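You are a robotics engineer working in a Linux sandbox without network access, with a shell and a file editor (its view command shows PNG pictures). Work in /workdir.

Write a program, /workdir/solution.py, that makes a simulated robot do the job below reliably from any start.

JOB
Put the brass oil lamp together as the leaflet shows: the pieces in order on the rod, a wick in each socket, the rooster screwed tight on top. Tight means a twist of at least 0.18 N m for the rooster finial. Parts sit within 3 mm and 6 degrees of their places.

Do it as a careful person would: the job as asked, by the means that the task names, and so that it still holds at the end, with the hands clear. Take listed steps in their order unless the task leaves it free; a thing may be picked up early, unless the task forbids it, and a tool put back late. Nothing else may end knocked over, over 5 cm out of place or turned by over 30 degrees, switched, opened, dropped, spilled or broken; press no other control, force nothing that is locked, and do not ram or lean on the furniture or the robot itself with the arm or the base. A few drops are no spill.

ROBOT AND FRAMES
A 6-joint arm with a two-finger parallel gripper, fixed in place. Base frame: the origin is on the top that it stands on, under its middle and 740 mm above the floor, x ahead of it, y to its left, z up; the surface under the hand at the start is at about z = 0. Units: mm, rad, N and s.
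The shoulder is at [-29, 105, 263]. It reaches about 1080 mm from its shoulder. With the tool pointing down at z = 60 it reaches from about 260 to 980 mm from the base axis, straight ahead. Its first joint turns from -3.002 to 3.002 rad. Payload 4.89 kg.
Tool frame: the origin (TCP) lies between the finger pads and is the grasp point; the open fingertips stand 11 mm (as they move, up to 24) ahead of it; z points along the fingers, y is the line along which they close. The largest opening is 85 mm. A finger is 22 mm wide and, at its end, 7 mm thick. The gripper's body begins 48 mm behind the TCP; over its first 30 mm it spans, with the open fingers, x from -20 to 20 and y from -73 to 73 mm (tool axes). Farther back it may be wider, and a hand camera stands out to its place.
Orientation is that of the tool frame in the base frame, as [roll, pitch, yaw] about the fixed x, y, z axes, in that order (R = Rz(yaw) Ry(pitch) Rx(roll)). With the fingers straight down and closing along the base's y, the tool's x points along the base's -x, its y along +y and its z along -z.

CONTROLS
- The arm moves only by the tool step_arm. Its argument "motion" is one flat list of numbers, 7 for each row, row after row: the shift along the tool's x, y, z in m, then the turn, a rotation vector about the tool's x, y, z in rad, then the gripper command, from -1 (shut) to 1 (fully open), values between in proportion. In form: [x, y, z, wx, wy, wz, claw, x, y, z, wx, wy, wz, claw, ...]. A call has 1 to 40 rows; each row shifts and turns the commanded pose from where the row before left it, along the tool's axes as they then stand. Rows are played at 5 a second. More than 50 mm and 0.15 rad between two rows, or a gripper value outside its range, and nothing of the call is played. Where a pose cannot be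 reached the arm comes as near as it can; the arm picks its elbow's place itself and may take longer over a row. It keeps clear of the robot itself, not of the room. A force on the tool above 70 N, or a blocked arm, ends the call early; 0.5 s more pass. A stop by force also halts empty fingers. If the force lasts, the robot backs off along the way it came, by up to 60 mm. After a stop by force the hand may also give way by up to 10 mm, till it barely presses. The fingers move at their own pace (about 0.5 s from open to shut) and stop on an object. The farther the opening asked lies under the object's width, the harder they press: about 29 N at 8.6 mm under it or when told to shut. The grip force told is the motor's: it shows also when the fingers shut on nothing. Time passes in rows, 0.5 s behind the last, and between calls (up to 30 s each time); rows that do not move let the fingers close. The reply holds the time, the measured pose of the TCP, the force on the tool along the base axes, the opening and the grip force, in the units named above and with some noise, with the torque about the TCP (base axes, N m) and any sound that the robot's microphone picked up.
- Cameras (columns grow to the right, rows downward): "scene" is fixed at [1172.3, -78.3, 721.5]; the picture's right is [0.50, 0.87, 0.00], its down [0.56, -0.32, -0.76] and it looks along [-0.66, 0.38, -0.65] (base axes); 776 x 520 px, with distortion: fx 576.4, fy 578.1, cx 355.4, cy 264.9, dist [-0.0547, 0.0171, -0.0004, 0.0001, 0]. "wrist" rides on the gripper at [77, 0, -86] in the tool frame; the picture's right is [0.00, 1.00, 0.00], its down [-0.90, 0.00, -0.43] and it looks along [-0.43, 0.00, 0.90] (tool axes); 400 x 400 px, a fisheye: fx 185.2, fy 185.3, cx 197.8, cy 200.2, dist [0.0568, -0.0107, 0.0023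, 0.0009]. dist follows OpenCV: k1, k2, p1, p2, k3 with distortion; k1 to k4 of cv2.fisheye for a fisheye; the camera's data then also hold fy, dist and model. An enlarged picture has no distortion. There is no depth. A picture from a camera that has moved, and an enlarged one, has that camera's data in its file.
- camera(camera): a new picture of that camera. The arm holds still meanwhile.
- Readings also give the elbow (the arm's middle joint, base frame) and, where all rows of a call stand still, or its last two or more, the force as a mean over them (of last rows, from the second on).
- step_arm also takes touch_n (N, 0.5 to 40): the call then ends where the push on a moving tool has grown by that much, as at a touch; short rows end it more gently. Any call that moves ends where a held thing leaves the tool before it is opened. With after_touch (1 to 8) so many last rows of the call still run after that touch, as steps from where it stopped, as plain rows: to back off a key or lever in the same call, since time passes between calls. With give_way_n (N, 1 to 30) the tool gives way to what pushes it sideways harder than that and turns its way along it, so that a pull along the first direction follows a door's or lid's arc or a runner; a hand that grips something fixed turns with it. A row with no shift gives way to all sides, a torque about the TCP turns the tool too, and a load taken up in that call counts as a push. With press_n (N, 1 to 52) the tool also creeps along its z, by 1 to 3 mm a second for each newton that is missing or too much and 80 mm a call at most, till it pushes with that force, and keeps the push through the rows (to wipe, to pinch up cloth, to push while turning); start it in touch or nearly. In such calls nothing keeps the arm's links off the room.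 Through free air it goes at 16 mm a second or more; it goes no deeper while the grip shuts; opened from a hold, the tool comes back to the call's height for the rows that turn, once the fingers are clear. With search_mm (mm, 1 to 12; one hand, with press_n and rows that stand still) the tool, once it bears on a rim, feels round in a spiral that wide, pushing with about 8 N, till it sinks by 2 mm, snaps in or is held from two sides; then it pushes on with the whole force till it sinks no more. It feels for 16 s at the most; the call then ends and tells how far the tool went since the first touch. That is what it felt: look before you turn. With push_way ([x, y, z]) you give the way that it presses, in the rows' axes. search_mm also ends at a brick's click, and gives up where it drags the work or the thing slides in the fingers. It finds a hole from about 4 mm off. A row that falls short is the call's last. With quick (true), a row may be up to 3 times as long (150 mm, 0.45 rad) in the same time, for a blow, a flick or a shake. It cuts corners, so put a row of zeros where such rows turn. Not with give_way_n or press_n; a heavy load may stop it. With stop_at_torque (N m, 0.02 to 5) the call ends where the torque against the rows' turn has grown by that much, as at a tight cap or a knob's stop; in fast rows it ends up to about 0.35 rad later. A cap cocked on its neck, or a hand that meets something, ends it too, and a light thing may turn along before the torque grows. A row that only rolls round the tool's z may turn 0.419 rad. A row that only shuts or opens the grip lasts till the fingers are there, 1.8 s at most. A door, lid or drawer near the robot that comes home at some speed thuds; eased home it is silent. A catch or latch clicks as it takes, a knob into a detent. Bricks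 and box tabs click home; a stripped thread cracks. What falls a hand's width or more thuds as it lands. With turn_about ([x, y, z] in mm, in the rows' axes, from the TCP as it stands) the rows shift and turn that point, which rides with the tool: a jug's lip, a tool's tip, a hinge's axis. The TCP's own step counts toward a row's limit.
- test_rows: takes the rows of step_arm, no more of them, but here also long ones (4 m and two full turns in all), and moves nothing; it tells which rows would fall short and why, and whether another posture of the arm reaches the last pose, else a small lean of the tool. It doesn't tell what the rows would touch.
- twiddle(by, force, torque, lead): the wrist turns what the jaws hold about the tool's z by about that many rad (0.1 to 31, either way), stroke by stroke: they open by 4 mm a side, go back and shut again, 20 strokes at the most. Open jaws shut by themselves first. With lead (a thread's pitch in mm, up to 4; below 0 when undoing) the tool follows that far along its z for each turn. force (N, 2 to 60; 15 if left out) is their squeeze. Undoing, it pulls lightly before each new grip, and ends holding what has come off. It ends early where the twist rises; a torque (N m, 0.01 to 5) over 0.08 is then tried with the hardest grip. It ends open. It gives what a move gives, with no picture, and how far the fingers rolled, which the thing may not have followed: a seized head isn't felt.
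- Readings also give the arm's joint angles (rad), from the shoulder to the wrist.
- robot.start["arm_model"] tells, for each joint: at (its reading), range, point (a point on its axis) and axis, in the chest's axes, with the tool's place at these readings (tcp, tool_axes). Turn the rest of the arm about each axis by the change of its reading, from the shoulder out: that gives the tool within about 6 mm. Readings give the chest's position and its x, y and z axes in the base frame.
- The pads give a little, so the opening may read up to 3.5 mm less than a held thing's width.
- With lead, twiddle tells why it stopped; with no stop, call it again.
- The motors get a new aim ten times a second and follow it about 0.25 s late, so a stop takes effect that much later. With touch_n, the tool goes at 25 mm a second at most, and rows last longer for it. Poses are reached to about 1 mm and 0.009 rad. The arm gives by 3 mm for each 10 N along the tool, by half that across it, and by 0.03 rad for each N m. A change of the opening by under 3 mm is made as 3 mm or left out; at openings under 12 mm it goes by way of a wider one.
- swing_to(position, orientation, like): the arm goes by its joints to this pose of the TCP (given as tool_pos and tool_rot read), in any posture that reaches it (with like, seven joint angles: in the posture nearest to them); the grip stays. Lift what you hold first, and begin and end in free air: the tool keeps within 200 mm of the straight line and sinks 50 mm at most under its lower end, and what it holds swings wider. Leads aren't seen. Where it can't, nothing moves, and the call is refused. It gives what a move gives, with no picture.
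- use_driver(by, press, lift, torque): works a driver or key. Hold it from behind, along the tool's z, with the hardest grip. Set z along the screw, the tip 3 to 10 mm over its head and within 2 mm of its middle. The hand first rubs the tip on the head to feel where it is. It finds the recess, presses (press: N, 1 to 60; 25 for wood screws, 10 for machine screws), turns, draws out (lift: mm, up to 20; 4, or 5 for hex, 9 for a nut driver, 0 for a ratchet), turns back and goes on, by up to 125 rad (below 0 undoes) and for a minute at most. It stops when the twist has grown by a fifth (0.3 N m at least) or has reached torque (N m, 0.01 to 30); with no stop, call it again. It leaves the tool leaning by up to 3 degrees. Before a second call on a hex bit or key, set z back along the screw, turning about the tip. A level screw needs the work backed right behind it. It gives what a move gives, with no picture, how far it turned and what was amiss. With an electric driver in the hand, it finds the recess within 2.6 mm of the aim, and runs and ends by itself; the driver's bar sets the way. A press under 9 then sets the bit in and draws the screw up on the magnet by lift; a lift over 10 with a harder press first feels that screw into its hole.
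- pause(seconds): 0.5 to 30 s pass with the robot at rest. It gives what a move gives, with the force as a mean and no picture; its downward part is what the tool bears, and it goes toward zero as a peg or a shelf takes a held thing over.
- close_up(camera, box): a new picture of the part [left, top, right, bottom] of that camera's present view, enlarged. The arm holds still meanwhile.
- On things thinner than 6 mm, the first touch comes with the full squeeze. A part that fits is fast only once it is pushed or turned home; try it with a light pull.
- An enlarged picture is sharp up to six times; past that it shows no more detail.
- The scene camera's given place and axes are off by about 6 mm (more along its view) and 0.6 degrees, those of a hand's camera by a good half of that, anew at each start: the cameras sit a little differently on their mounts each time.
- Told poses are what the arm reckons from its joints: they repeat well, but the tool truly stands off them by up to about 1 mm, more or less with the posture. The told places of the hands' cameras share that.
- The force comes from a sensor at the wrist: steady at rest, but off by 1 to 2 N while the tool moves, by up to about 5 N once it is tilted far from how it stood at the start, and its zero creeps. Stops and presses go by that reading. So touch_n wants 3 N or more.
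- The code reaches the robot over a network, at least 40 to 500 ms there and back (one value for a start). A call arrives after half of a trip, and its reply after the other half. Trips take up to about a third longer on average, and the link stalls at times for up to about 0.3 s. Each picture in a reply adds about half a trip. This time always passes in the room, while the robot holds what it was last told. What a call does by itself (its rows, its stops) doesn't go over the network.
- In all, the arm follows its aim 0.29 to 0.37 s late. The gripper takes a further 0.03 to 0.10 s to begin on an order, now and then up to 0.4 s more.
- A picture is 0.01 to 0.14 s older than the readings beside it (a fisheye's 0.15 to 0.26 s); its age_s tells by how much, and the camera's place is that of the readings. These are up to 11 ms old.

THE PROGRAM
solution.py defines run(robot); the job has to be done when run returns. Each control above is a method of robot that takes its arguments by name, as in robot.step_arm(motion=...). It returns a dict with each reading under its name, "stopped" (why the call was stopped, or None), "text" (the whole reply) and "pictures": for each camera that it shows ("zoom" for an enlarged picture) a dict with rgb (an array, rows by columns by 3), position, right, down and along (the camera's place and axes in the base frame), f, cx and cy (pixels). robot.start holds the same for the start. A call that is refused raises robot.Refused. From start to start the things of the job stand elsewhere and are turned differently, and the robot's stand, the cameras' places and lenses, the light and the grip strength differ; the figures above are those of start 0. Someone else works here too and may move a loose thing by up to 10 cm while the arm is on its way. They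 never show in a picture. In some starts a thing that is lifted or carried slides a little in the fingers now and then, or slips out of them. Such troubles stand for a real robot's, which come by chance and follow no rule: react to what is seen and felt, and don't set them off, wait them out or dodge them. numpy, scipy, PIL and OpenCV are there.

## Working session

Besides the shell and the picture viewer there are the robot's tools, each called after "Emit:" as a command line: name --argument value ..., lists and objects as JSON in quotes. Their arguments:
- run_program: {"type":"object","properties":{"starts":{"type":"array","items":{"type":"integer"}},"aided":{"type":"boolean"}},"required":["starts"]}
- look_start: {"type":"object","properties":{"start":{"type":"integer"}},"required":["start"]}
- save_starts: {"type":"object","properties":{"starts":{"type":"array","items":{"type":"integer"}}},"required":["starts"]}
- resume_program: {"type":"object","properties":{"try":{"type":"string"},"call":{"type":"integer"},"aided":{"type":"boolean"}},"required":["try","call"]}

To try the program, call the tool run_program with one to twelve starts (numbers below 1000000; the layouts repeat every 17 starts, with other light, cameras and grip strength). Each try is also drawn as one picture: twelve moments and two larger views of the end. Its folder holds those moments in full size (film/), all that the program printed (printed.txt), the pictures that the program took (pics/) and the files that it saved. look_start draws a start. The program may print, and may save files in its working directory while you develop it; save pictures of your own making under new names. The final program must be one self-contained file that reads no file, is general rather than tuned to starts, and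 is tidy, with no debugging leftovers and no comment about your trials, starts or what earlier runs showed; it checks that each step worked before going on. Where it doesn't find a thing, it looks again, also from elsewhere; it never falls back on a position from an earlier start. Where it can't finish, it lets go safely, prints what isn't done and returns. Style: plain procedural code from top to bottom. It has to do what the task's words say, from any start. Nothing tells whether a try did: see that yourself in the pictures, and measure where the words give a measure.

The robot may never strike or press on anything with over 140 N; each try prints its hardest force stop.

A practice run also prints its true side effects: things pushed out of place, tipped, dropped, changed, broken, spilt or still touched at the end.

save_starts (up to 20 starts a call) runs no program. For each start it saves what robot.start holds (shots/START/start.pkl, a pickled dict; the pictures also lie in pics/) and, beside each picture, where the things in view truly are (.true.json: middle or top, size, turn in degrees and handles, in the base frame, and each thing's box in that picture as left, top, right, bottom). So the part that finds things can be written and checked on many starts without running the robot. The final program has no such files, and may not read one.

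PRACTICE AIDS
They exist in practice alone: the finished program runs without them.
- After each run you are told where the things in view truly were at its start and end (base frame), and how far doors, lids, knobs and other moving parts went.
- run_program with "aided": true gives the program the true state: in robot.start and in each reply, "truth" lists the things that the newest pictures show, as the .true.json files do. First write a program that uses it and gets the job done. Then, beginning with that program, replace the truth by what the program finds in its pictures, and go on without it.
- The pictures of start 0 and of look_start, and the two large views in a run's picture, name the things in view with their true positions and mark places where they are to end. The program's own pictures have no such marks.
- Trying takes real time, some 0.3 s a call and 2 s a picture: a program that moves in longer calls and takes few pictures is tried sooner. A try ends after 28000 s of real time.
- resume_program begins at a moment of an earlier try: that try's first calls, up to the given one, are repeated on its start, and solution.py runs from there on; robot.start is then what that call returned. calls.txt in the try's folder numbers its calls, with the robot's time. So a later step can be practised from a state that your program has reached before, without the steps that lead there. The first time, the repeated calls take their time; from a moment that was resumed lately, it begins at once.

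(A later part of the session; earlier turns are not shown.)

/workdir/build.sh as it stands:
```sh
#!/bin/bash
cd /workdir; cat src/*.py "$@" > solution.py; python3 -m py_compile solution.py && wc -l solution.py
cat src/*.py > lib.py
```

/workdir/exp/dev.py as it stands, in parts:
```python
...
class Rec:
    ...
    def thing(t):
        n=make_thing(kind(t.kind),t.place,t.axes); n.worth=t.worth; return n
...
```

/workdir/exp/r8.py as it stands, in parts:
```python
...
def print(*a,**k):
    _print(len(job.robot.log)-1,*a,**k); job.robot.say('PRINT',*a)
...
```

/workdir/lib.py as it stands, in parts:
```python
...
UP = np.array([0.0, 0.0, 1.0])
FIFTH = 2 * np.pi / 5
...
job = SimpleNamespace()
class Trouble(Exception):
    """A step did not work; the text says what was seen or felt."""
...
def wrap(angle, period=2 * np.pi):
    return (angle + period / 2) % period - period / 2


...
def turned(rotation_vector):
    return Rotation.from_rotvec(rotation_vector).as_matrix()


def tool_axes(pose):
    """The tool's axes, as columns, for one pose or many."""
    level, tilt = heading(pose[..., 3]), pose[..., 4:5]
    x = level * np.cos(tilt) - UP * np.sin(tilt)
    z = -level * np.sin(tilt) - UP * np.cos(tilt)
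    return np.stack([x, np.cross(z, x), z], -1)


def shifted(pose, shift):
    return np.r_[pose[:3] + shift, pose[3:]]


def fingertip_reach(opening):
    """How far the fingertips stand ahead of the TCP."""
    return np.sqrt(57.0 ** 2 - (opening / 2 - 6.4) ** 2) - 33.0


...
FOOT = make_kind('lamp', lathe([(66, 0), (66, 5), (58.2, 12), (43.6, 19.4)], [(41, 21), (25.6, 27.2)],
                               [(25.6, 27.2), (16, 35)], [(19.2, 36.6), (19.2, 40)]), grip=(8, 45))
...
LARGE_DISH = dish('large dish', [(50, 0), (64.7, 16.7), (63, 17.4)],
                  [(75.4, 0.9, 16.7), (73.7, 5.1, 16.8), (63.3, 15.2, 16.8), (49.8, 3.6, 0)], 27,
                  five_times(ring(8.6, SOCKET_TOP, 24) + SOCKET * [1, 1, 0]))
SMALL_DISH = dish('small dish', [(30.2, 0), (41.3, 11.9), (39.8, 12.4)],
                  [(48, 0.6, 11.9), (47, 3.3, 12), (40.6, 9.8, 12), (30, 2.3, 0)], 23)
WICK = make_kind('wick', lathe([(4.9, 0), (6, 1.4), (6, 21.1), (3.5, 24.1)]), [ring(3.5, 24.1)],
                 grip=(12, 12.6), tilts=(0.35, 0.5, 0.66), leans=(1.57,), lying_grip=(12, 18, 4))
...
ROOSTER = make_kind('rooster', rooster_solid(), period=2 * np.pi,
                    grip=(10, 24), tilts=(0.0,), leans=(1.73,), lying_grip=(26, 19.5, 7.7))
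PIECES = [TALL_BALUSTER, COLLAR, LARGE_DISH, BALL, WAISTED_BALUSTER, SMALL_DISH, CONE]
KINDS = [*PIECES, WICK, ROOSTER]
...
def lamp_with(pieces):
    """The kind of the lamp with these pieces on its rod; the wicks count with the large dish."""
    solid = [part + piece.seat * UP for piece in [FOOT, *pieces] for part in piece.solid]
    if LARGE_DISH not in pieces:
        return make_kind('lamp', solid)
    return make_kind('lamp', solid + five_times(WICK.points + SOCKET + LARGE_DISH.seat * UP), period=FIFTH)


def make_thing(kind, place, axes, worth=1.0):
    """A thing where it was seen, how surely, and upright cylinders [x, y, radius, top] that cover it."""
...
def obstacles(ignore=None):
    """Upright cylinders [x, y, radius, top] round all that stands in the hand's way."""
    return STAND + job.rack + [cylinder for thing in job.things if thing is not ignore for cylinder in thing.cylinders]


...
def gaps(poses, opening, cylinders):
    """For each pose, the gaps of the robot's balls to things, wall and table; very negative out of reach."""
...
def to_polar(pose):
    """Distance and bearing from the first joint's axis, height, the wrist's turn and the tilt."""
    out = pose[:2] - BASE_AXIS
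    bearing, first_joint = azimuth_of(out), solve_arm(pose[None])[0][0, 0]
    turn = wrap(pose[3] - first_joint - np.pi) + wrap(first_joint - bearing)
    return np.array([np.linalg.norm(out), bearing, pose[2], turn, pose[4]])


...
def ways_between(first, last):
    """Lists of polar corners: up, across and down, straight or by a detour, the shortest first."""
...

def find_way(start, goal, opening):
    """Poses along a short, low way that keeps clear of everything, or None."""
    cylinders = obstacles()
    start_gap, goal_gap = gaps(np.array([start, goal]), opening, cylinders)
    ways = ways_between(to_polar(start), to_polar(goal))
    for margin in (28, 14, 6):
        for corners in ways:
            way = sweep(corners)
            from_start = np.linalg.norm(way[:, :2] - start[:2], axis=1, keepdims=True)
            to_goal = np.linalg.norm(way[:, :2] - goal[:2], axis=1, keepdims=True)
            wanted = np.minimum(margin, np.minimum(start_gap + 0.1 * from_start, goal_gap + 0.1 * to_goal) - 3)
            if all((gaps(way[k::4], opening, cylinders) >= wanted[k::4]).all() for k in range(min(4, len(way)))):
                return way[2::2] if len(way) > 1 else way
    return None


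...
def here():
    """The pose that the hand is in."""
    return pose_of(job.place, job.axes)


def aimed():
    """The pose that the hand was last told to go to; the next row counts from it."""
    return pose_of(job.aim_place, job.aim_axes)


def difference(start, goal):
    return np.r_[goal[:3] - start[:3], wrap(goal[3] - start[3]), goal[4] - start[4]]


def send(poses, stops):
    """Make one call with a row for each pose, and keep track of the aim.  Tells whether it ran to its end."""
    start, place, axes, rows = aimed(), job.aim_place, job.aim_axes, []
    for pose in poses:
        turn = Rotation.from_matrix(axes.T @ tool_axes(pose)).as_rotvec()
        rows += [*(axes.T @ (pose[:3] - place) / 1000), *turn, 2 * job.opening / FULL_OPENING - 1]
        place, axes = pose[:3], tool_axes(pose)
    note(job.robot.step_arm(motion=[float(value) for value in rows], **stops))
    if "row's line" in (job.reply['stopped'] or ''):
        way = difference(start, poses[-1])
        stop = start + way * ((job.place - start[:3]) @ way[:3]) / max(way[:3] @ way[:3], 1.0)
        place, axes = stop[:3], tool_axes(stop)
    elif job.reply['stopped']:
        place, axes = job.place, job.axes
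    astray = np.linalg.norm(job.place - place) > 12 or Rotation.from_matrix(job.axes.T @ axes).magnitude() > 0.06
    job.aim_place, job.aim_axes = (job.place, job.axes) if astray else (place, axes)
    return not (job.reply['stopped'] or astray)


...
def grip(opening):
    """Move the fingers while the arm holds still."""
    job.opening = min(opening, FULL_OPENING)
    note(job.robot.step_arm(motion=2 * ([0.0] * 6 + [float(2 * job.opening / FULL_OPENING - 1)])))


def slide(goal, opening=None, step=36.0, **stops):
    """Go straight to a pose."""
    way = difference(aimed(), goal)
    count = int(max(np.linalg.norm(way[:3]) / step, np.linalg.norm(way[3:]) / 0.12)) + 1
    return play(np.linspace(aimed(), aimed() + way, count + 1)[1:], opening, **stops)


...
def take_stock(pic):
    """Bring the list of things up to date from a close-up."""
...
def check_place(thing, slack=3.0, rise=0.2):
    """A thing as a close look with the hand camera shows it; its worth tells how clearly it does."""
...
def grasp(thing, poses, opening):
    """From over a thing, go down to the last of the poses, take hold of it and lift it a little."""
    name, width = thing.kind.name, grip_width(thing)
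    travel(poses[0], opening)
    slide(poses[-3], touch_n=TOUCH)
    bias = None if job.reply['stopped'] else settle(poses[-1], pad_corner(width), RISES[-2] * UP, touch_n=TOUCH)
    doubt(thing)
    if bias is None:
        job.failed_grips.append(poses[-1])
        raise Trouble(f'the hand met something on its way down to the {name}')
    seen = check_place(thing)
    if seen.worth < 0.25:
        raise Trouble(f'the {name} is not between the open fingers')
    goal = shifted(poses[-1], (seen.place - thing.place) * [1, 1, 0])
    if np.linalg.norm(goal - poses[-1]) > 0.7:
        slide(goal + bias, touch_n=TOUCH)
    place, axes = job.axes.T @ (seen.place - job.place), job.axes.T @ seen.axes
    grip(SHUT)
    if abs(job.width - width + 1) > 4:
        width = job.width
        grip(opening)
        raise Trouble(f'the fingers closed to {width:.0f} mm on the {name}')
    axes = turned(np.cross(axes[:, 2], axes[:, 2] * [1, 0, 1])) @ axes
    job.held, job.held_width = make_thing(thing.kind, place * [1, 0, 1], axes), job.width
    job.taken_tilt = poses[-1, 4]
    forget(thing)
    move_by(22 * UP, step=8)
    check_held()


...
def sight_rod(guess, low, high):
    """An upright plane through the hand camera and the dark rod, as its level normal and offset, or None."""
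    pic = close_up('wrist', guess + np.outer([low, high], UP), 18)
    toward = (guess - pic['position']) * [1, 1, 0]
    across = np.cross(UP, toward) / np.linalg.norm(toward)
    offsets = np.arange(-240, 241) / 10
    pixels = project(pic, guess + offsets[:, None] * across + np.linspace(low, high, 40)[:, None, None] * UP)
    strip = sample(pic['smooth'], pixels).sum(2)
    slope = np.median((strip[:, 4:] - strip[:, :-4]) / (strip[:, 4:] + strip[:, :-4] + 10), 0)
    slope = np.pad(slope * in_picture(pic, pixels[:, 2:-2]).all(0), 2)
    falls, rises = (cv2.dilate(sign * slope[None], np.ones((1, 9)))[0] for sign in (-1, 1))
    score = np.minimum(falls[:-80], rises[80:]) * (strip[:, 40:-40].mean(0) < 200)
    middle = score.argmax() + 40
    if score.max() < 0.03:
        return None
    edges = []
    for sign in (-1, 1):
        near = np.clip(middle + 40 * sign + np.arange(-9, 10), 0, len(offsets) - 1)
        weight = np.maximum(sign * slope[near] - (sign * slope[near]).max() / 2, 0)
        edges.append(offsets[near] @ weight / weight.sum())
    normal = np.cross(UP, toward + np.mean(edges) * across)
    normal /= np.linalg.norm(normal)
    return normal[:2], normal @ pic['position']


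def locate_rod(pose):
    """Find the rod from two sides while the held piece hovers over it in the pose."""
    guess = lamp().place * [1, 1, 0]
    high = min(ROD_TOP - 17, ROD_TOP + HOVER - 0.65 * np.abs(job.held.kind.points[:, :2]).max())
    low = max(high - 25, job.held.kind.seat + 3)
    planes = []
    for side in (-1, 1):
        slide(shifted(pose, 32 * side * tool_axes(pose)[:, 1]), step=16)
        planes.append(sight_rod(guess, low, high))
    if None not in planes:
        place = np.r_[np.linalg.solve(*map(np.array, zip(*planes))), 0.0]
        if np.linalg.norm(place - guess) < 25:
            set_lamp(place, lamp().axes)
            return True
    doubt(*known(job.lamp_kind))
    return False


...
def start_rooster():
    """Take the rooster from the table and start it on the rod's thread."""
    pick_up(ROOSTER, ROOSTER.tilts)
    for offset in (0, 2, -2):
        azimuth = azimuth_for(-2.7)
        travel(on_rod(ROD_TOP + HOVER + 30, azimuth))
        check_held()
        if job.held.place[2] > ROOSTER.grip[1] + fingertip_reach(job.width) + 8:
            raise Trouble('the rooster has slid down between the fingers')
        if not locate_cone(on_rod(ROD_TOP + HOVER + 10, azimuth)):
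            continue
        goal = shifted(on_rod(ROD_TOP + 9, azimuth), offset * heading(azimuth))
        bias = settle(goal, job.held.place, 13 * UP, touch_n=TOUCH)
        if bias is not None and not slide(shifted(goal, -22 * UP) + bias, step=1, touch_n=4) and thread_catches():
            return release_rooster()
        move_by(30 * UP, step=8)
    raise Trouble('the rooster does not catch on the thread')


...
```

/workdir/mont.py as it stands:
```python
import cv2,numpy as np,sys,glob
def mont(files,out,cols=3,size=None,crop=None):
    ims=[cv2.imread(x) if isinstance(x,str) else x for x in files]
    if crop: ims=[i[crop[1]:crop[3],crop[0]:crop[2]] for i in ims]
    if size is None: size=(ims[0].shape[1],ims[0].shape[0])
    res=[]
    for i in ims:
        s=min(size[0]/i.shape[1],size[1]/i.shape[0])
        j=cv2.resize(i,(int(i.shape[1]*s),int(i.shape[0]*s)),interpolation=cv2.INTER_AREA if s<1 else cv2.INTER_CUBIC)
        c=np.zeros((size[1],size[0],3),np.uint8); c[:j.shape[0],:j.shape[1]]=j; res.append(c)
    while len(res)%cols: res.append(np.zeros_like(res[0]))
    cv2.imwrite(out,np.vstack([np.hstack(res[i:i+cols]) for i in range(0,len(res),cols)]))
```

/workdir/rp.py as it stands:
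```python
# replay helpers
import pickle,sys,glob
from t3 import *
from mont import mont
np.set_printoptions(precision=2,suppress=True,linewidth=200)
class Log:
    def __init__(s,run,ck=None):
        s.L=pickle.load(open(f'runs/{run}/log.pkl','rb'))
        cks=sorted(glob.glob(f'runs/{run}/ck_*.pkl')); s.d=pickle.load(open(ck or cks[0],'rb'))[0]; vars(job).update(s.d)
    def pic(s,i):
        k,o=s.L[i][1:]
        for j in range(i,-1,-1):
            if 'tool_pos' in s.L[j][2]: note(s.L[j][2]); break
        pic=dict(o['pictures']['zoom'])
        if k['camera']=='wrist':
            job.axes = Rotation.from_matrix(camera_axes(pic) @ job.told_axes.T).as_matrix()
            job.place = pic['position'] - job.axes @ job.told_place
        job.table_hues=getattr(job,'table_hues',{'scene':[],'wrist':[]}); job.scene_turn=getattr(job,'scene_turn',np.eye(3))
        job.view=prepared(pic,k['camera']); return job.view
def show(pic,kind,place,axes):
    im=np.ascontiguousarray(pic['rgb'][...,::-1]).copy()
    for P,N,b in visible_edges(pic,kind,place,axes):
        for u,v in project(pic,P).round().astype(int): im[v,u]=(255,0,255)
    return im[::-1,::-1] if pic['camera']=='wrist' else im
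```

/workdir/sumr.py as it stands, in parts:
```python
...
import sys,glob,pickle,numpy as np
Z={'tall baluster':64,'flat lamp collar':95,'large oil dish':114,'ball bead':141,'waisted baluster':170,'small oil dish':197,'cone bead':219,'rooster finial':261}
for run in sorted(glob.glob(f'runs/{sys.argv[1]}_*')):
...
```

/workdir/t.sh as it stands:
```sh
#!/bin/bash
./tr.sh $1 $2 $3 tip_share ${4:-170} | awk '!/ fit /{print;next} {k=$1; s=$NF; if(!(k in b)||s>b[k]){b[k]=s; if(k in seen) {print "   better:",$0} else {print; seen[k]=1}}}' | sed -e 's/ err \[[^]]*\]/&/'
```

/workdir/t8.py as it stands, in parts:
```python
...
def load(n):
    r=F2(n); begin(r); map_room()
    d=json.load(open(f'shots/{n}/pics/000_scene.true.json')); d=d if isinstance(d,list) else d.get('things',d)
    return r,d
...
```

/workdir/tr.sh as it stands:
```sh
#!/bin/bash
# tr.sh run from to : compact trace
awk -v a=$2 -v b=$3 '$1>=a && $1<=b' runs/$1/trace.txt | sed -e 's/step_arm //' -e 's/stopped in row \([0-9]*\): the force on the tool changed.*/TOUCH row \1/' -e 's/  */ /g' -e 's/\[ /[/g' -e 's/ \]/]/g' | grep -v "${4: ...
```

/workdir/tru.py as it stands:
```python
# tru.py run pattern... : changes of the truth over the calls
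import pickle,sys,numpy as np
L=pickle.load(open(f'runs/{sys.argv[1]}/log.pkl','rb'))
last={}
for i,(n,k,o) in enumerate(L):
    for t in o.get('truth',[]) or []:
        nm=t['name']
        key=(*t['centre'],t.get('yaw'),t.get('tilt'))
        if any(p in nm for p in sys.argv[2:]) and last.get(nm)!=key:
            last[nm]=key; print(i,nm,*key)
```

```bash
cd /workdir && ./t.sh 032_start1002 412 461 | grep -v "settle\|share seen\|locate_cone t"; python3 tru.py 032_start1002 rooster | awk '$1>410 && $1<462' | tr '\n' ';' | sed 's/rooster finial//g'
```

```text
415 fit check_place<grasp rooster [440.72 640.3 0.01] d [0.1 -0.09 0.02] turn [0. 0. 0.2] share 0.64
416 grip<grasp t 711.2 n 2 [440.8 639.6 47.] err [0.9 0.4 -0.1] F [0.6 -0.3 1.2] T [0.02 0.06 0.02] w 10.0 
417 send<move_by t 713.0 n 5 [440.5 639.5 68.8] err [0.6 0.3 21.7] F [0.2 -0.5 -0.6] T [0.01 0.1 -0.01] w 10.0 
418 fit check_held<grasp rooster [440.5 640.48 21.82] d [-0.23 -0.03 -0.06] turn [0. 0. 0.] share 0.5
   better: 418 fit check_held<grasp rooster [440.34 639.4 23.42] d [-0.39 -1.12 1.54] turn [-2.6 0.7 0.4] share 0.51
419 send<travel t 719.1 n 25 [232.3 577.8 328.9] err [-207.6 -61.4 259.8] F [0.3 -0.6 -0.5] T [0.08 0.04 0.] w 10.0 
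420 fit check_held<start_rooster rooster [231.77 577.87 281.86] d [-0.31 -0.05 0.16] turn [0. 0. 0.] share 0.33
   better: 420 fit check_held<start_rooster rooster [234.05 579.26 283.51] d [1.97 1.34 1.81] turn [0.8 -1. 0.9] share 0.45
   better: 420 fit check_held<start_rooster rooster [232.49 578.29 280.62] d [0.41 0.37 -1.08] turn [-2.1 3.4 1.1] share 0.51
   better: 420 fit check_held<start_rooster rooster [241.08 584.41 280.72] d [-0.86 -0.66 -3.32] turn [-5.2 6.8 0.1] share 0.54
422 fit check_place<seen_on_rod cone bead [229.97 579.62 209.38] d [0.17 0.29 0.38] turn [0. 0. 0.] share 0.5
424 fit check_place<seen_on_rod cone bead [229.35 579.65 208.84] d [-0.63 0.03 -0.16] turn [0. 0. 0.] share 0.52
429 send<start_rooster t 733.8 n 25 [226.6 577.1 287.7] err [0.6 -0.3 -8.5] F [0.9 0. 0.9] T [0.01 0.06 0.02] w 10.0 TOUCH row 12
430 send<screw t 742.3 n 38 [232.6 577.8 287.8] err [6.5 0.3 0.1] F [-3.4 -2.3 6.9] T [0.1 0.27 0.01] w 10.0 
431 send<move_by t 745.7 n 13 [232.9 578.1 295.7] err [-0.1 0.2 10.] F [0.2 -0.2 -0.8] T [0. 0.08 0.] w 10.0 
432 send<move_by t 747.7 n 6 [233. 578.2 325.4] err [0. 0.3 29.7] F [0. -0.6 -0.6] T [0.05 0. 0.] w 10.0 
433 send<travel t 755.9 n 37 [226.1 578. 328.7] err [-6.9 0.1 3.] F [0.6 -0.4 -1.] T [-0.04 0.13 0.01] w 10.0 
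434 fit check_held<start_rooster rooster [228.53 581.02 280.65] d [-0.02 0.02 0.] turn [0. 0. 0.] share 0.49
   better: 434 fit check_held<start_rooster rooster [228.44 581. 280.77] d [-0.11 -0. 0.12] turn [-0.2 0.3 0.1] share 0.52
436 fit check_place<seen_on_rod cone bead [229.81 579.52 209.3] d [0.14 -0.11 0.3] turn [0. 0. 0.] share 0.5
438 fit check_place<seen_on_rod cone bead [229.19 579.59 208.85] d [-0.62 0.07 -0.15] turn [0. 0. 0.] share 0.54
443 send<start_rooster t 770.5 n 24 [227.9 577.7 287.] err [-0.9 -0.3 -9.2] F [0.4 -1.2 0.5] T [0.06 0.09 0.01] w 10.0 TOUCH row 12
444 send<screw t 779.0 n 38 [233.7 578. 285.5] err [4.7 0.1 -1.5] F [0.4 -5.5 2.1] T [-0.3 0.1 0.05] w 10.0 
445 send<move_by t 782.4 n 13 [233.5 579.7 294.4] err [-2.2 1.4 9.4] F [-0.2 -0.2 -0.6] T [0.01 -0.02 0.] w 10.0 
446 send<move_by t 784.4 n 6 [233.4 579.6 324.7] err [-2.3 1.3 29.7] F [0. -0.9 -1.] T [0.08 0.02 0.] w 10.0 
447 send<travel t 792.6 n 37 [224.9 577.8 327.9] err [-10.8 -0.5 2.9] F [0.4 -0.5 -1.2] T [0.07 0.06 0.01] w 10.0 
448 fit check_held<start_rooster rooster [227.96 580.87 279.7] d [0.32 0.2 -0.18] turn [0. 0. 0.] share 0.35
   better: 448 fit check_held<start_rooster rooster [227.98 580.91 282.37] d [0.34 0.24 2.49] turn [-0.3 0.5 0.2] share 0.39
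   better: 448 fit check_held<start_rooster rooster [229.76 582.22 278.23] d [-3.04 -2.16 -2.78] turn [-1.9 2.4 -0.8] share 0.59
450 fit check_place<seen_on_rod cone bead [229.53 579.71 209.55] d [0.04 0.15 0.55] turn [0. 0. 0.] share 0.52
452 fit check_place<seen_on_rod cone bead [229.32 579.95 208.35] d [-0.21 0.24 -0.65] turn [0. 0. 0.] share 0.49
457 send<start_rooster t 807.6 n 24 [224. 575. 288.6] err [-1. 1.1 -9.7] F [0.7 -0.4 0.9] T [0.08 0.04 0.02] w 10.0 TOUCH row 12
458 send<screw t 816.0 n 38 [234.1 575.8 288.8] err [9.2 1.7 0.2] F [2.4 3.4 3.8] T [0.12 -0.12 -0.01] w 10.0 
459 send<move_by t 819.4 n 13 [233.3 575.1 296.4] err [-1.9 0.4 9.8] F [0.7 0.3 -0.4] T [-0.09 0.11 0.] w 10.0 
460 send<move_by t 821.4 n 6 [234. 574.8 326.9] err [-1.2 0.1 30.3] F [-0.2 -0.4 -0.7] T [0.05 -0.02 0.01] w 10.0 
460 PRINT Trouble: the rooster does not catch on the thread.
461 send<move_by t 822.8 n 3 [234. 574.8 326.9] err [-1.2 0.1 0.3] F [-0.3 -0.4 -0.8] T [0.02 -0.02 0.01] w 10.0 
417  442.0 642.0 54.0 -109.0 0;419  231.0 576.0 311.0 36.0 1;421  207.0 602.0 292.0 36.0 5;423  245.0 551.0 292.0 36.0 5;425  226.0 577.0 291.0 36.0 5;426  226.0 577.0 285.0 36.0 5;427  226.0 577.0 280.0 36.0 5;428  226.0 577.0 279.0 36.0 5;429  226.0 577.0 270.0 36.0 5;430  234.0 577.0 270.0 155.0 6;431  234.0 578.0 278.0 155.0 6;432  234.0 578.0 308.0 155.0 6;433  225.0 578.0 311.0 36.0 5;435  206.0 603.0 292.0 36.0 5;437  244.0 552.0 291.0 36.0 5;439  226.0 579.0 291.0 36.0 5;440  228.0 578.0 285.0 36.0 5;441  227.0 578.0 281.0 36.0 5;442  227.0 578.0 278.0 36.0 5;443  227.0 577.0 269.0 36.0 3;444  232.0 579.0 269.0 155.0 2;445  232.0 581.0 278.0 155.0 3;446  232.0 580.0 308.0 155.0 3;447  227.0 579.0 309.0 36.0 2;449  206.0 604.0 291.0 36.0 3;451  243.0 553.0 291.0 36.0 3;453  223.0 577.0 291.0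 36.0 3;454  225.0 577.0 285.0 36.0 3;455  225.0 577.0 282.0 36.0 4;456  225.0 576.0 279.0 36.0 4;457  226.0 577.0 270.0 36.0 4;458  232.0 577.0 270.0 155.0 4;459  231.0 576.0 277.0 155.0 4;460  232.0 576.0 308.0 155.0 4;
```

```bash
cd /workdir && python3 - <<'E'
import pickle,numpy as np,glob
from scipy.spatial.transform import Rotation as R
for run in ['032_start1009','032_start1005','032_start1008']:
    L=pickle.load(open(f'runs/{run}/log.pkl','rb'))
    out=[]
    for i,(n,k,o) in enumerate(L):
        if 'tool_rot' in o and n=='step_arm':
            A=R.from_euler('xyz',o['tool_rot']).as_matrix()
            out.append((i,A[2,1],o['stopped']))
    print(run)
    print(' '.join(f"{i}:{v*1000:.0f}{'S' if s else ''}" for i,v,s in out if (s or i%6==0)))
E
python3 - <<'E'
import os; os.chdir('/workdir')
from rp import *
ims=[]
for run,ck,i in (('032_start1009',None,311),('032_start1012',None,157),('032_start1012',None,368),('032_start1033',None,292)):
    L=pickle.load(open(f'runs/{run}/log.pkl','rb'))
    while 'pictures' not in L[i][2] or 'zoom' not in L[i][2]['pictures']: i-=1
    ims.append(L[i][2]['pictures']['zoom']['rgb'][::-1,::-1,::-1].copy())
mont(ims,'v/a.png',4)
E
```

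```text
032_start1009
36:-0 54:0 56:0S 60:0 66:0 72:-5 83:-1S 84:0 86:1S 90:-4 96:-4 102:1 114:-1 115:-1S 126:4 132:-1 138:1 140:0S 144:-1 150:-1 162:-1 166:-1S 168:-1 174:-3 180:-3 186:1 190:5S 192:5 198:-2 204:2 215:-0S 216:-0 222:-6 228:-6 239:-5S 240:-5 246:-7 252:-5 264:3 266:1S 270:1 276:-3 282:-5 288:-3 294:-5 299:3S 300:3 306:15 312:18 324:-3 330:-3 336:-5 342:0 347:0S 348:0 354:-1 366:-1 372:-1 378:-1 384:-2 390:-3 396:1 397:1S 402:2 414:-2 420:-2 422:-6S 424:4S 426:0 432:6 438:-4 444:7 450:-7 456:8 462:-14 468:9S 474:4 480:4
032_start1005
18:-1 30:-1 48:-3 54:1S 60:4 78:0 82:-1S 84:-3 96:-4 102:-3 113:-3S 114:-4 116:-3S 120:-1 126:3 132:-0 138:-0 140:-0S 144:-1 150:-1 156:1 162:0 164:-1S 168:8 174:-1 180:3 186:3 188:3S 192:-0 198:-5 204:8 210:8 212:6S 216:1 222:3 228:3 234:5 236:1S 240:-3 246:4 264:7 270:-1 276:-3 294:12 300:8 306:8 324:5 326:8S 336:11 342:11 348:7 354:7 357:4S 366:1 372:-1 378:3S 384:-2 390:-2 402:-6 403:-2S 405:-4S 408:2 414:4 420:4 426:4 432:3 438:1 444:0 449:-2S 450:-2 456:1 462:2
032_start1008
36:4 42:3 54:3 58:-1S 60:-1 66:-0 72:-0 84:-1 88:0S 90:0 96:-4 102:-6 108:0 114:-1 117:-1S 126:-5 132:-4 143:6S 144:6 150:-5 156:-5 167:0S 168:0 169:0S 180:-11 192:-8 193:-8S 204:-10 210:-8 216:-14 218:-14S 222:-13 228:-18 234:-1 240:6 242:1S 246:17 252:5 258:5 264:-4 270:-6 273:0S 282:5 300:-4 302:-5S 306:-7 312:-12 330:12 332:10S 342:12 348:12 354:-8 360:-13 363:-8S 372:6 384:-0S 390:-17 396:-16 402:-4 408:2 410:4S 412:11S 414:-14 420:14 426:-14 432:14 438:-11 444:9 450:-11 456:9S 462:-3 468:-6
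```

View /workdir/v/a.png

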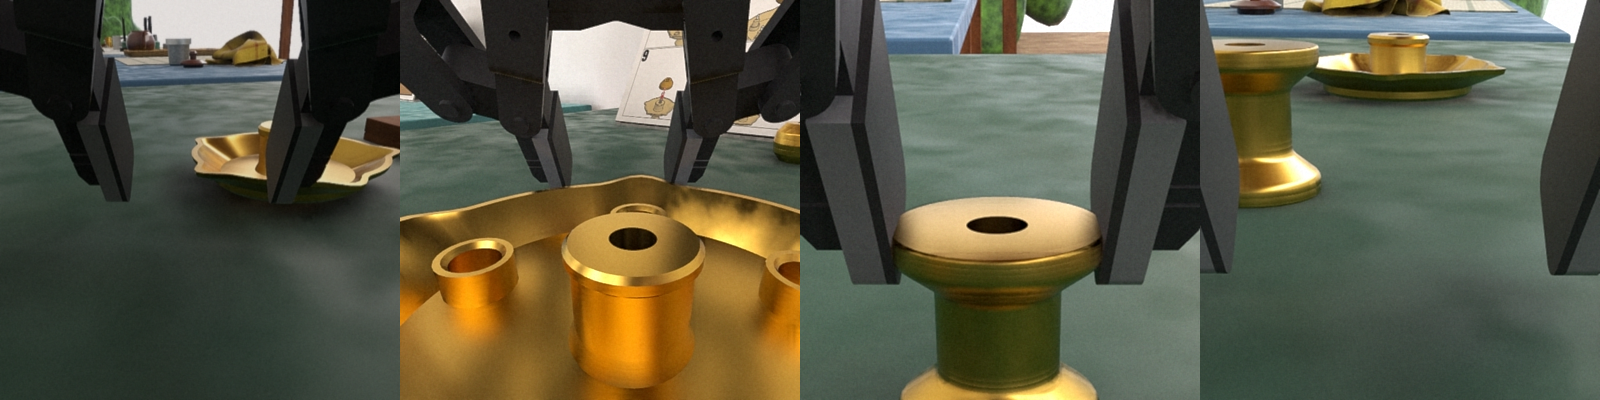

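```bash
cd /workdir && cat > t13.py <<'E'
import pickle,numpy as np,glob,sys
from scipy.spatial.transform import Rotation as R
X=[];Y=[]
for run in sorted(glob.glob('runs/032_*')):
    L=pickle.load(open(f'{run}/log.pkl','rb'))
    A=R.from_euler('xyz',L[0][2]['tool_rot']); segs=[[]]; stops=[]
    for i,(n,k,o) in enumerate(L):
        if n!='step_arm': continue
        rows=np.reshape(k['motion'],(-1,7))
        if o['stopped'] and "row's line" not in o['stopped'] or 'out of reach' in o['text']: break
        if o['stopped'] and np.abs(rows[:,3:6].sum(0)).max()>0.012: break
        for r in rows: A=A*R.from_rotvec(r[3:6])
        e=(R.from_euler('xyz',o['tool_rot'])*A.inv()).as_rotvec()
        if o['stopped']: stops.append(e); segs.append([])
        elif np.abs(rows[:,:3]).sum()>0.03: segs[-1].append(e)
    M=[np.mean(s,0) if len(s)>4 else None for s in segs]
    for a,e,b in zip(M,stops,M[1:]):
        if a is not None and b is not None: X.append(e-a); Y.append(b-a)
    print(run,[ (m*1000).round().astype(int).tolist() for m in M if m is not None])
X=np.array(X);Y=np.array(Y)
print(len(X),(X*Y).sum(0)/(X*X).sum(0),X.std(0),Y.std(0),(Y-X).std(0))
E
python3 t13.py
```

```text
runs/032_start1002 [[1, 2, -1], [-1, 5, -6], [-2, 5, -4], [-2, 9, -1], [-10, 9, -3], [-8, 9, -1], [-7, 6, 1], [-6, 8, 5], [-2, 12, 8], [2, 6, 9], [4, 7, 7], [3, 7, 8], [3, 4, 3], [3, 3, 6]]
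runs/032_start1005 [[-1, -1, 1], [-1, 1, 2], [-2, -3, 2], [0, -3, 1], [1, -3, 3], [4, -2, 4], [8, 0, 6], [6, 0, 4], [6, 3, 3], [6, 3, -1], [2, 4, 0], [3, 1, 1], [2, 4, 7]]
runs/032_start1008 [[0, -1, 1], [1, -1, -1], [-4, -1, -3], [-6, 2, 0], [-6, 3, -2], [-4, 7, -1], [-9, 4, 1], [-16, 4, 2], [-10, 4, -2], [-9, 2, -5], [-16, -1, -3], [-15, 4, -4], [-11, 6, -3], [-12, 2, -3], [-13, 2, 0]]
runs/032_start1009 [[-2, -1, 4], [0, -3, 3], [1, 0, 2], [2, -2, 3], [2, 1, 1], [1, 0, -4], [7, -4, -5], [6, -3, -5], [6, -4, -4], [11, -4, -5], [15, 4, -5], [18, 5, -6], [19, 5, -7], [25, 6, -5]]
runs/032_start1012 [[-2, 2, -1]]
runs/032_start1018 [[0, 1, 0], [-3, -1, 1], [-4, 1, 0], [-6, 0, 2], [-5, 1, 2], [-9, 3, 2], [-7, 1, 2], [-10, -2, 1], [-9, -5, 2], [-6, -10, 2], [-9, -3, -1], [-8, -4, -3], [-11, -4, -4], [-13, -7, -2], [-13, -7, -4], [-13, -10, -5], [-10, -8, 7]]
runs/032_start1021 [[1, 0, 1], [2, 0, 0], [2, 1, 1], [1, 3, 2], [2, -2, 5], [3, -2, 0], [1, -1, 7], [-3, -7, 10], [-3, -8, 7], [-4, -12, 6], [-6, -13, 6], [-8, -17, 8], [-7, -21, 20]]
runs/032_start1030 [[1, -1, -2], [0, 0, 2], [-1, -5, -2], [-5, -4, -3], [-7, -10, -3], [-9, -12, -3], [-10, -12, -1], [-10, -11, -3], [-8, -12, -6], [-8, -13, -4], [-8, -14, -5], [-8, -11, -6], [-5, -16, 1]]
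runs/032_start1031 [[1, 0, -1], [2, 1, 0], [1, 0, -2], [0, 3, -3], [-1, 4, -4], [3, 1, -5], [1, 0, -4], [0, -4, -4], [-1, -8, -4], [-1, -6, -4], [-1, -4, -3], [-3, -5, -5], [-3, -5, -8], [-5, -4, -11]]
runs/032_start1033 [[-1, 2, 2], [-4, 2, 2], [-7, 4, 1], [-4, 1, -1], [-5, 4, 4], [-6, 4, 3], [-6, 2, 1], [-5, -5, 0], [-5, -1, -1], [-2, -6, 0], [2, -5, -1], [6, -7, 1], [4, -8, 3], [6, -6, 0], [7, -8, 3]]
95 [0.57596066 0.73015343 0.52011115] [0.0030227  0.00261942 0.00173891] [0.00267615 0.00264794 0.0019097 ] [0.00240289 0.00197013 0.00188695]
```

```bash
cd /workdir && cat > ed.py <<'E'
def sub(f,a,b):
    s=open('/workdir/src/'+f).read(); assert s.count(a)==1,(f,a,s.count(a))
    open('/workdir/src/'+f,'w').write(s.replace(a,b))
E
python3 - <<'E'
from ed import sub
sub('f_move.py','''    start, place, axes, rows = aimed(), job.aim_place, job.aim_axes, []
''','''    place, axes, rows = job.aim_place, job.aim_axes, []
''')
sub('f_move.py','''        way = difference(start, poses[-1])
        stop = start + way * ((job.place - start[:3]) @ way[:3]) / max(way[:3] @ way[:3], 1.0)
        place, axes = stop[:3], tool_axes(stop)
''','''        way = place - job.aim_place
        place, axes = place + way * ((job.place - place) @ way) / max(way @ way, 1.0), job.axes
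''')
sub('f_move.py','''def difference(start, goal):
    return np.r_[goal[:3] - start[:3], wrap(goal[3] - start[3]), goal[4] - start[4]]


''','')
sub('f_move.py','''    way = difference(aimed(), goal)
    count''','''    way = goal - aimed()
    way[3] = wrap(way[3])
    count''')
sub('f_move.py','''def find_way(start, goal, opening):
    """Poses along a short, low way that keeps clear of everything, or None."""
    cylinders = obstacles()
    start_gap, goal_gap = gaps(np.array([start, goal]), opening, cylinders)
    ways = ways_between(to_polar(start), to_polar(goal))
    for margin in (28, 14, 6):
        for corners in ways:
''','''def with_side_steps(ways):
    """The ways with a level step before they rise and after they sink, for where there is no room overhead."""
    chance = np.random.default_rng(0)
    for first, leave, *vias, arrive, last in 3 * ways:
        out, back = chance.normal(0, [40, 0.15, 0, 0.5, 0.15], (2, 5)) * chance.choice([0, 1, 1], (2, 1))
        yield [first, first + out, leave + out, *vias, arrive + back, last + back, last]


def find_way(start, goal, opening):
    """Poses along a short, low way that keeps clear of everything, or None."""
    cylinders = obstacles()
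    start_gap, goal_gap = gaps(np.array([start, goal]), opening, cylinders)
    plain = ways_between(to_polar(start), to_polar(goal))
    for margin, ways in ((28, plain), (14, plain), (6, plain), (8, with_side_steps(plain))):
        for corners in ways:
''')
sub('i_build.py',"(strip[:, 40:-40].mean(0) < 200)","(np.percentile(strip[:, 40:-40], 25, axis=0) < 200)")
sub('i_build.py',"job.held.kind.seat + 3)","job.held.kind.seat + 1)")
sub('h_pick.py',"""    seen = check_place(thing)
    if seen.worth < 0.25:""","""    seen = check_place(thing, rise=1.0 if thing.kind.period == FIFTH else 0.2)
    if seen.worth < 0.3:""")
sub('j_screw.py','''        if job.held.place[2] > ROOSTER.grip[1] + fingertip_reach(job.width) + 8:
            raise Trouble('the rooster has slid down between the fingers')
''','''        across, _, down = job.held.place - (ROOSTER.grip[1] + fingertip_reach(job.width)) * UP
        if abs(across) > 3 or down > 8 or abs(job.held.axes[0, 2]) > 0.06:
            raise Trouble('the rooster has shifted between the fingers')
''')
E
./build.sh; cat > t14.py <<'E'
from rp import *
import time
run='032_start1031'
L=Log(run,f'runs/{run}/ck_1011.pkl')
K={k.name:k for k in [*PIECES,WICK,ROOSTER,FOOT]}; K['lamp']=job.lamp_kind=lamp_with(PIECES)
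job.things=[make_thing(K[t.kind.name],t.place,t.axes,t.worth) for t in job.things]
g=np.array([303.2,207.27,217.42,-1.9,0.35])
for start in (here(),shifted(here(),50*UP)):
    t=time.time(); w=find_way(start,g,85); print(time.time()-t, None if w is None else w.round(2)[:40]); 
import lib
for i,ck in ((375,359),(377,359),(386,359),(388,359)):
    L=Log(run,f'runs/{run}/ck_0359.pkl'); p=L.pic(i); lib.close_up=lambda *a:p
    r=lib.sight_rod(np.array([326.,274,0]),210,222); print(r, None if r is None else r[0]@[326,274]-r[1])
run='031_start1004'
L=Log(run,f'runs/{run}/ck_0088.pkl')
for (i0,i,kind) in ((90,97,LARGE_DISH),(337,344,SMALL_DISH)):
    p=L.pic(i0); job.things=[]; job.loose_kinds=list(KINDS); job.lamp_kind=FOOT; job.held=None
    take_stock(p); t=[t for t in job.things if t.kind is kind][0]
    p=L.pic(i); lib.close_up=lambda *a:p
    for rise in (.2,1,2):
        r=lib.check_place(t,3,rise); print(kind.name,rise,r.place-t.place,r.worth)
E
python3 t14.py
```

```text
1792 solution.py
2.2970972061157227 [[247.29 309.3  218.09   2.74   0.33]
 [234.83 331.99 218.09   2.81   0.31]
 [220.3  354.25 218.09   2.89   0.29]
 [220.3  354.25 254.05   2.89   0.29]
 [220.3  354.25 290.     2.89   0.29]
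 [246.04 360.81 290.     2.83   0.29]
 [272.84 365.62 290.     2.78   0.3 ]
 [300.6  368.61 290.     2.72   0.31]
 [329.19 369.67 290.     2.67   0.31]
 [358.5  368.74 290.     2.61   0.32]
 [388.38 365.74 290.     2.56   0.33]
 [418.71 360.62 290.     2.5    0.33]
 [449.34 353.33 290.     2.45   0.34]
 [480.13 343.82 290.     2.39   0.35]
 [510.93 332.05 290.     2.34   0.35]
 [506.84 323.98 290.     2.46   0.35]
 [502.66 315.98 290.     2.58   0.35]
 [498.38 308.06 290.     2.7    0.35]
 [494.   300.22 290.     2.81   0.35]
 [489.54 292.46 290.     2.93   0.35]
 [484.99 284.79 290.     3.05   0.35]
 [480.34 277.2  290.     3.17   0.35]
 [475.61 269.69 290.     3.29   0.35]
 [470.79 262.27 290.     3.41   0.34]
 [465.89 254.94 290.     3.53   0.34]
 [460.89 247.69 290.     3.65   0.34]
 [455.82 240.53 290.     3.77   0.34]
 [450.66 233.46 290.     3.89   0.34]
 [445.42 226.48 290.     4.01   0.34]
 [440.09 219.59 290.     4.13   0.34]
 [434.69 212.79 290.     4.25   0.34]
 [429.2  206.08 290.     4.37   0.34]
 [423.64 199.47 290.     4.49   0.34]
 [418.   192.95 290.     4.61   0.34]
 [412.29 186.52 290.     4.73   0.33]
 [406.5  180.19 290.     4.85   0.33]
 [406.5  180.19 265.81   4.85   0.33]
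 [406.5  180.19 241.61   4.85   0.33]
 [406.5  180.19 217.42   4.85   0.33]
 [380.49 190.42 217.42   4.73   0.34]]
2.067430019378662 [[259.92 296.72 268.09   2.56   0.36]
 [261.95 307.16 268.09   2.45   0.37]
 [263.76 317.69 268.09   2.34   0.38]
 [265.35 328.3  268.09   2.22   0.39]
 [266.74 338.98 268.09   2.11   0.4 ]
 [266.74 338.98 290.     2.11   0.4 ]
 [269.96 342.29 290.     2.22   0.39]
 [273.19 345.57 290.     2.34   0.39]
 [276.45 348.85 290.     2.45   0.39]
 [279.72 352.11 290.     2.56   0.38]
 [283.01 355.35 290.     2.67   0.38]
 [286.32 358.58 290.     2.78   0.38]
 [289.65 361.8  290.     2.89   0.37]
 [292.99 365.   290.     3.01   0.37]
 [296.36 368.18 290.     3.12   0.37]
 [299.74 371.35 290.     3.23   0.36]
 [303.13 374.51 290.     3.34   0.36]
 [306.55 377.65 290.     3.45   0.36]
 [309.98 380.78 290.     3.57   0.36]
 [313.44 383.89 290.     3.68   0.35]
 [313.44 383.89 290.     3.79   0.35]
 [313.44 383.89 290.     3.9    0.35]
 [313.44 383.89 290.     4.01   0.35]
 [313.44 383.89 290.     4.12   0.35]
 [313.44 383.89 290.     4.23   0.35]
 [313.44 383.89 290.     4.34   0.35]
 [313.44 383.89 290.     4.45   0.35]
 [313.44 383.89 290.     4.55   0.35]
 [313.44 383.89 290.     4.66   0.35]
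 [320.39 351.27 290.     4.6    0.36]
 [324.58 319.09 290.     4.54   0.37]
 [326.09 287.54 290.     4.48   0.38]
 [324.99 256.83 290.     4.42   0.39]
 [321.4  227.12 290.     4.36   0.39]
 [315.4  198.62 290.     4.3    0.4 ]
 [307.14 171.48 290.     4.24   0.41]
 [296.73 145.86 290.     4.18   0.42]
 [296.73 145.86 265.81   4.18   0.42]
 [296.73 145.86 241.61   4.18   0.42]
 [296.73 145.86 217.42   4.18   0.42]]
(array([-0.96,  0.27]), np.float64(-241.73127930130693)) 0.3332535726706567
(array([-0.47,  0.88]), np.float64(89.32992720888225)) 1.1741308261209298
(array([-0.93,  0.36]), np.float64(-207.63771939764615)) 0.5048056132856118
(array([-0.35,  0.94]), np.float64(141.73490049413908)) 1.0182796086421035
large dish 0.2 [-2.34  0.31  0.11] 0.33311106028190135
large dish 1 [-2.05  1.23  2.37] 0.5661431801078405
large dish 2 [-2.11  1.31  2.45] 0.5595974388287174
small dish 0.2 [0.27 1.02 0.94] 0.37234451158319687
small dish 1 [-1.13  0.02  1.74] 0.7611983104490125
small dish 2 [-1.19 -0.01  1.76] 0.7557707808601385
```

```bash
cd /workdir && python3 - <<'E'
from ed import sub
sub('f_move.py','''    for margin, ways in ((28, plain), (14, plain), (6, plain), (8, with_side_steps(plain))):
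        for corners in ways:
''','''    for margin, ways in ((28, iter), (14, iter), (20, with_side_steps), (6, iter), (8, with_side_steps)):
        for corners in ways(plain):
''')
sub('f_move.py','''    for margin, ways in ((28, iter), (14, iter), (20, with_side_steps), (6, iter), (8, with_side_steps)):
        for corners in ways(plain):
''','''    for margin, side_steps in ((28, False), (14, False), (20, True), (6, False), (8, True)):
        for corners in with_side_steps(plain) if side_steps else plain:
''')
E
./build.sh; python3 t14.py | grep -v "^ \[" | head -3; python3 - <<'E'
import os; os.chdir('/workdir')
from rp import *
run='032_start1031'
L=Log(run,f'runs/{run}/ck_0359.pkl')
ims=[]
for i in (381,392):
    p=L.pic(i)
    K=lamp_with(PIECES[:6]); 
    ims.append(show(p,K,np.array([331.,270.4,0]),turned(np.radians(53+90)*UP)))
    m=np.zeros(p['rgb'].shape,np.uint8); m[p['brass']]=(0,255,255); m[p['bare']]=(0,90,0); m[p['pale']]=200; m[p['wood']]=(0,0,200); ims.append(m)
mont(ims[:2],'v/a.png',2)
E
```

```text
1792 solution.py
4.295634984970093 [[247.29 309.3  218.09   2.74   0.33]
2.4949138164520264 [[236.98 305.62 268.09   2.61   0.37]
(array([-0.96,  0.27]), np.float64(-241.73127930130693)) 0.3332535726706567
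```

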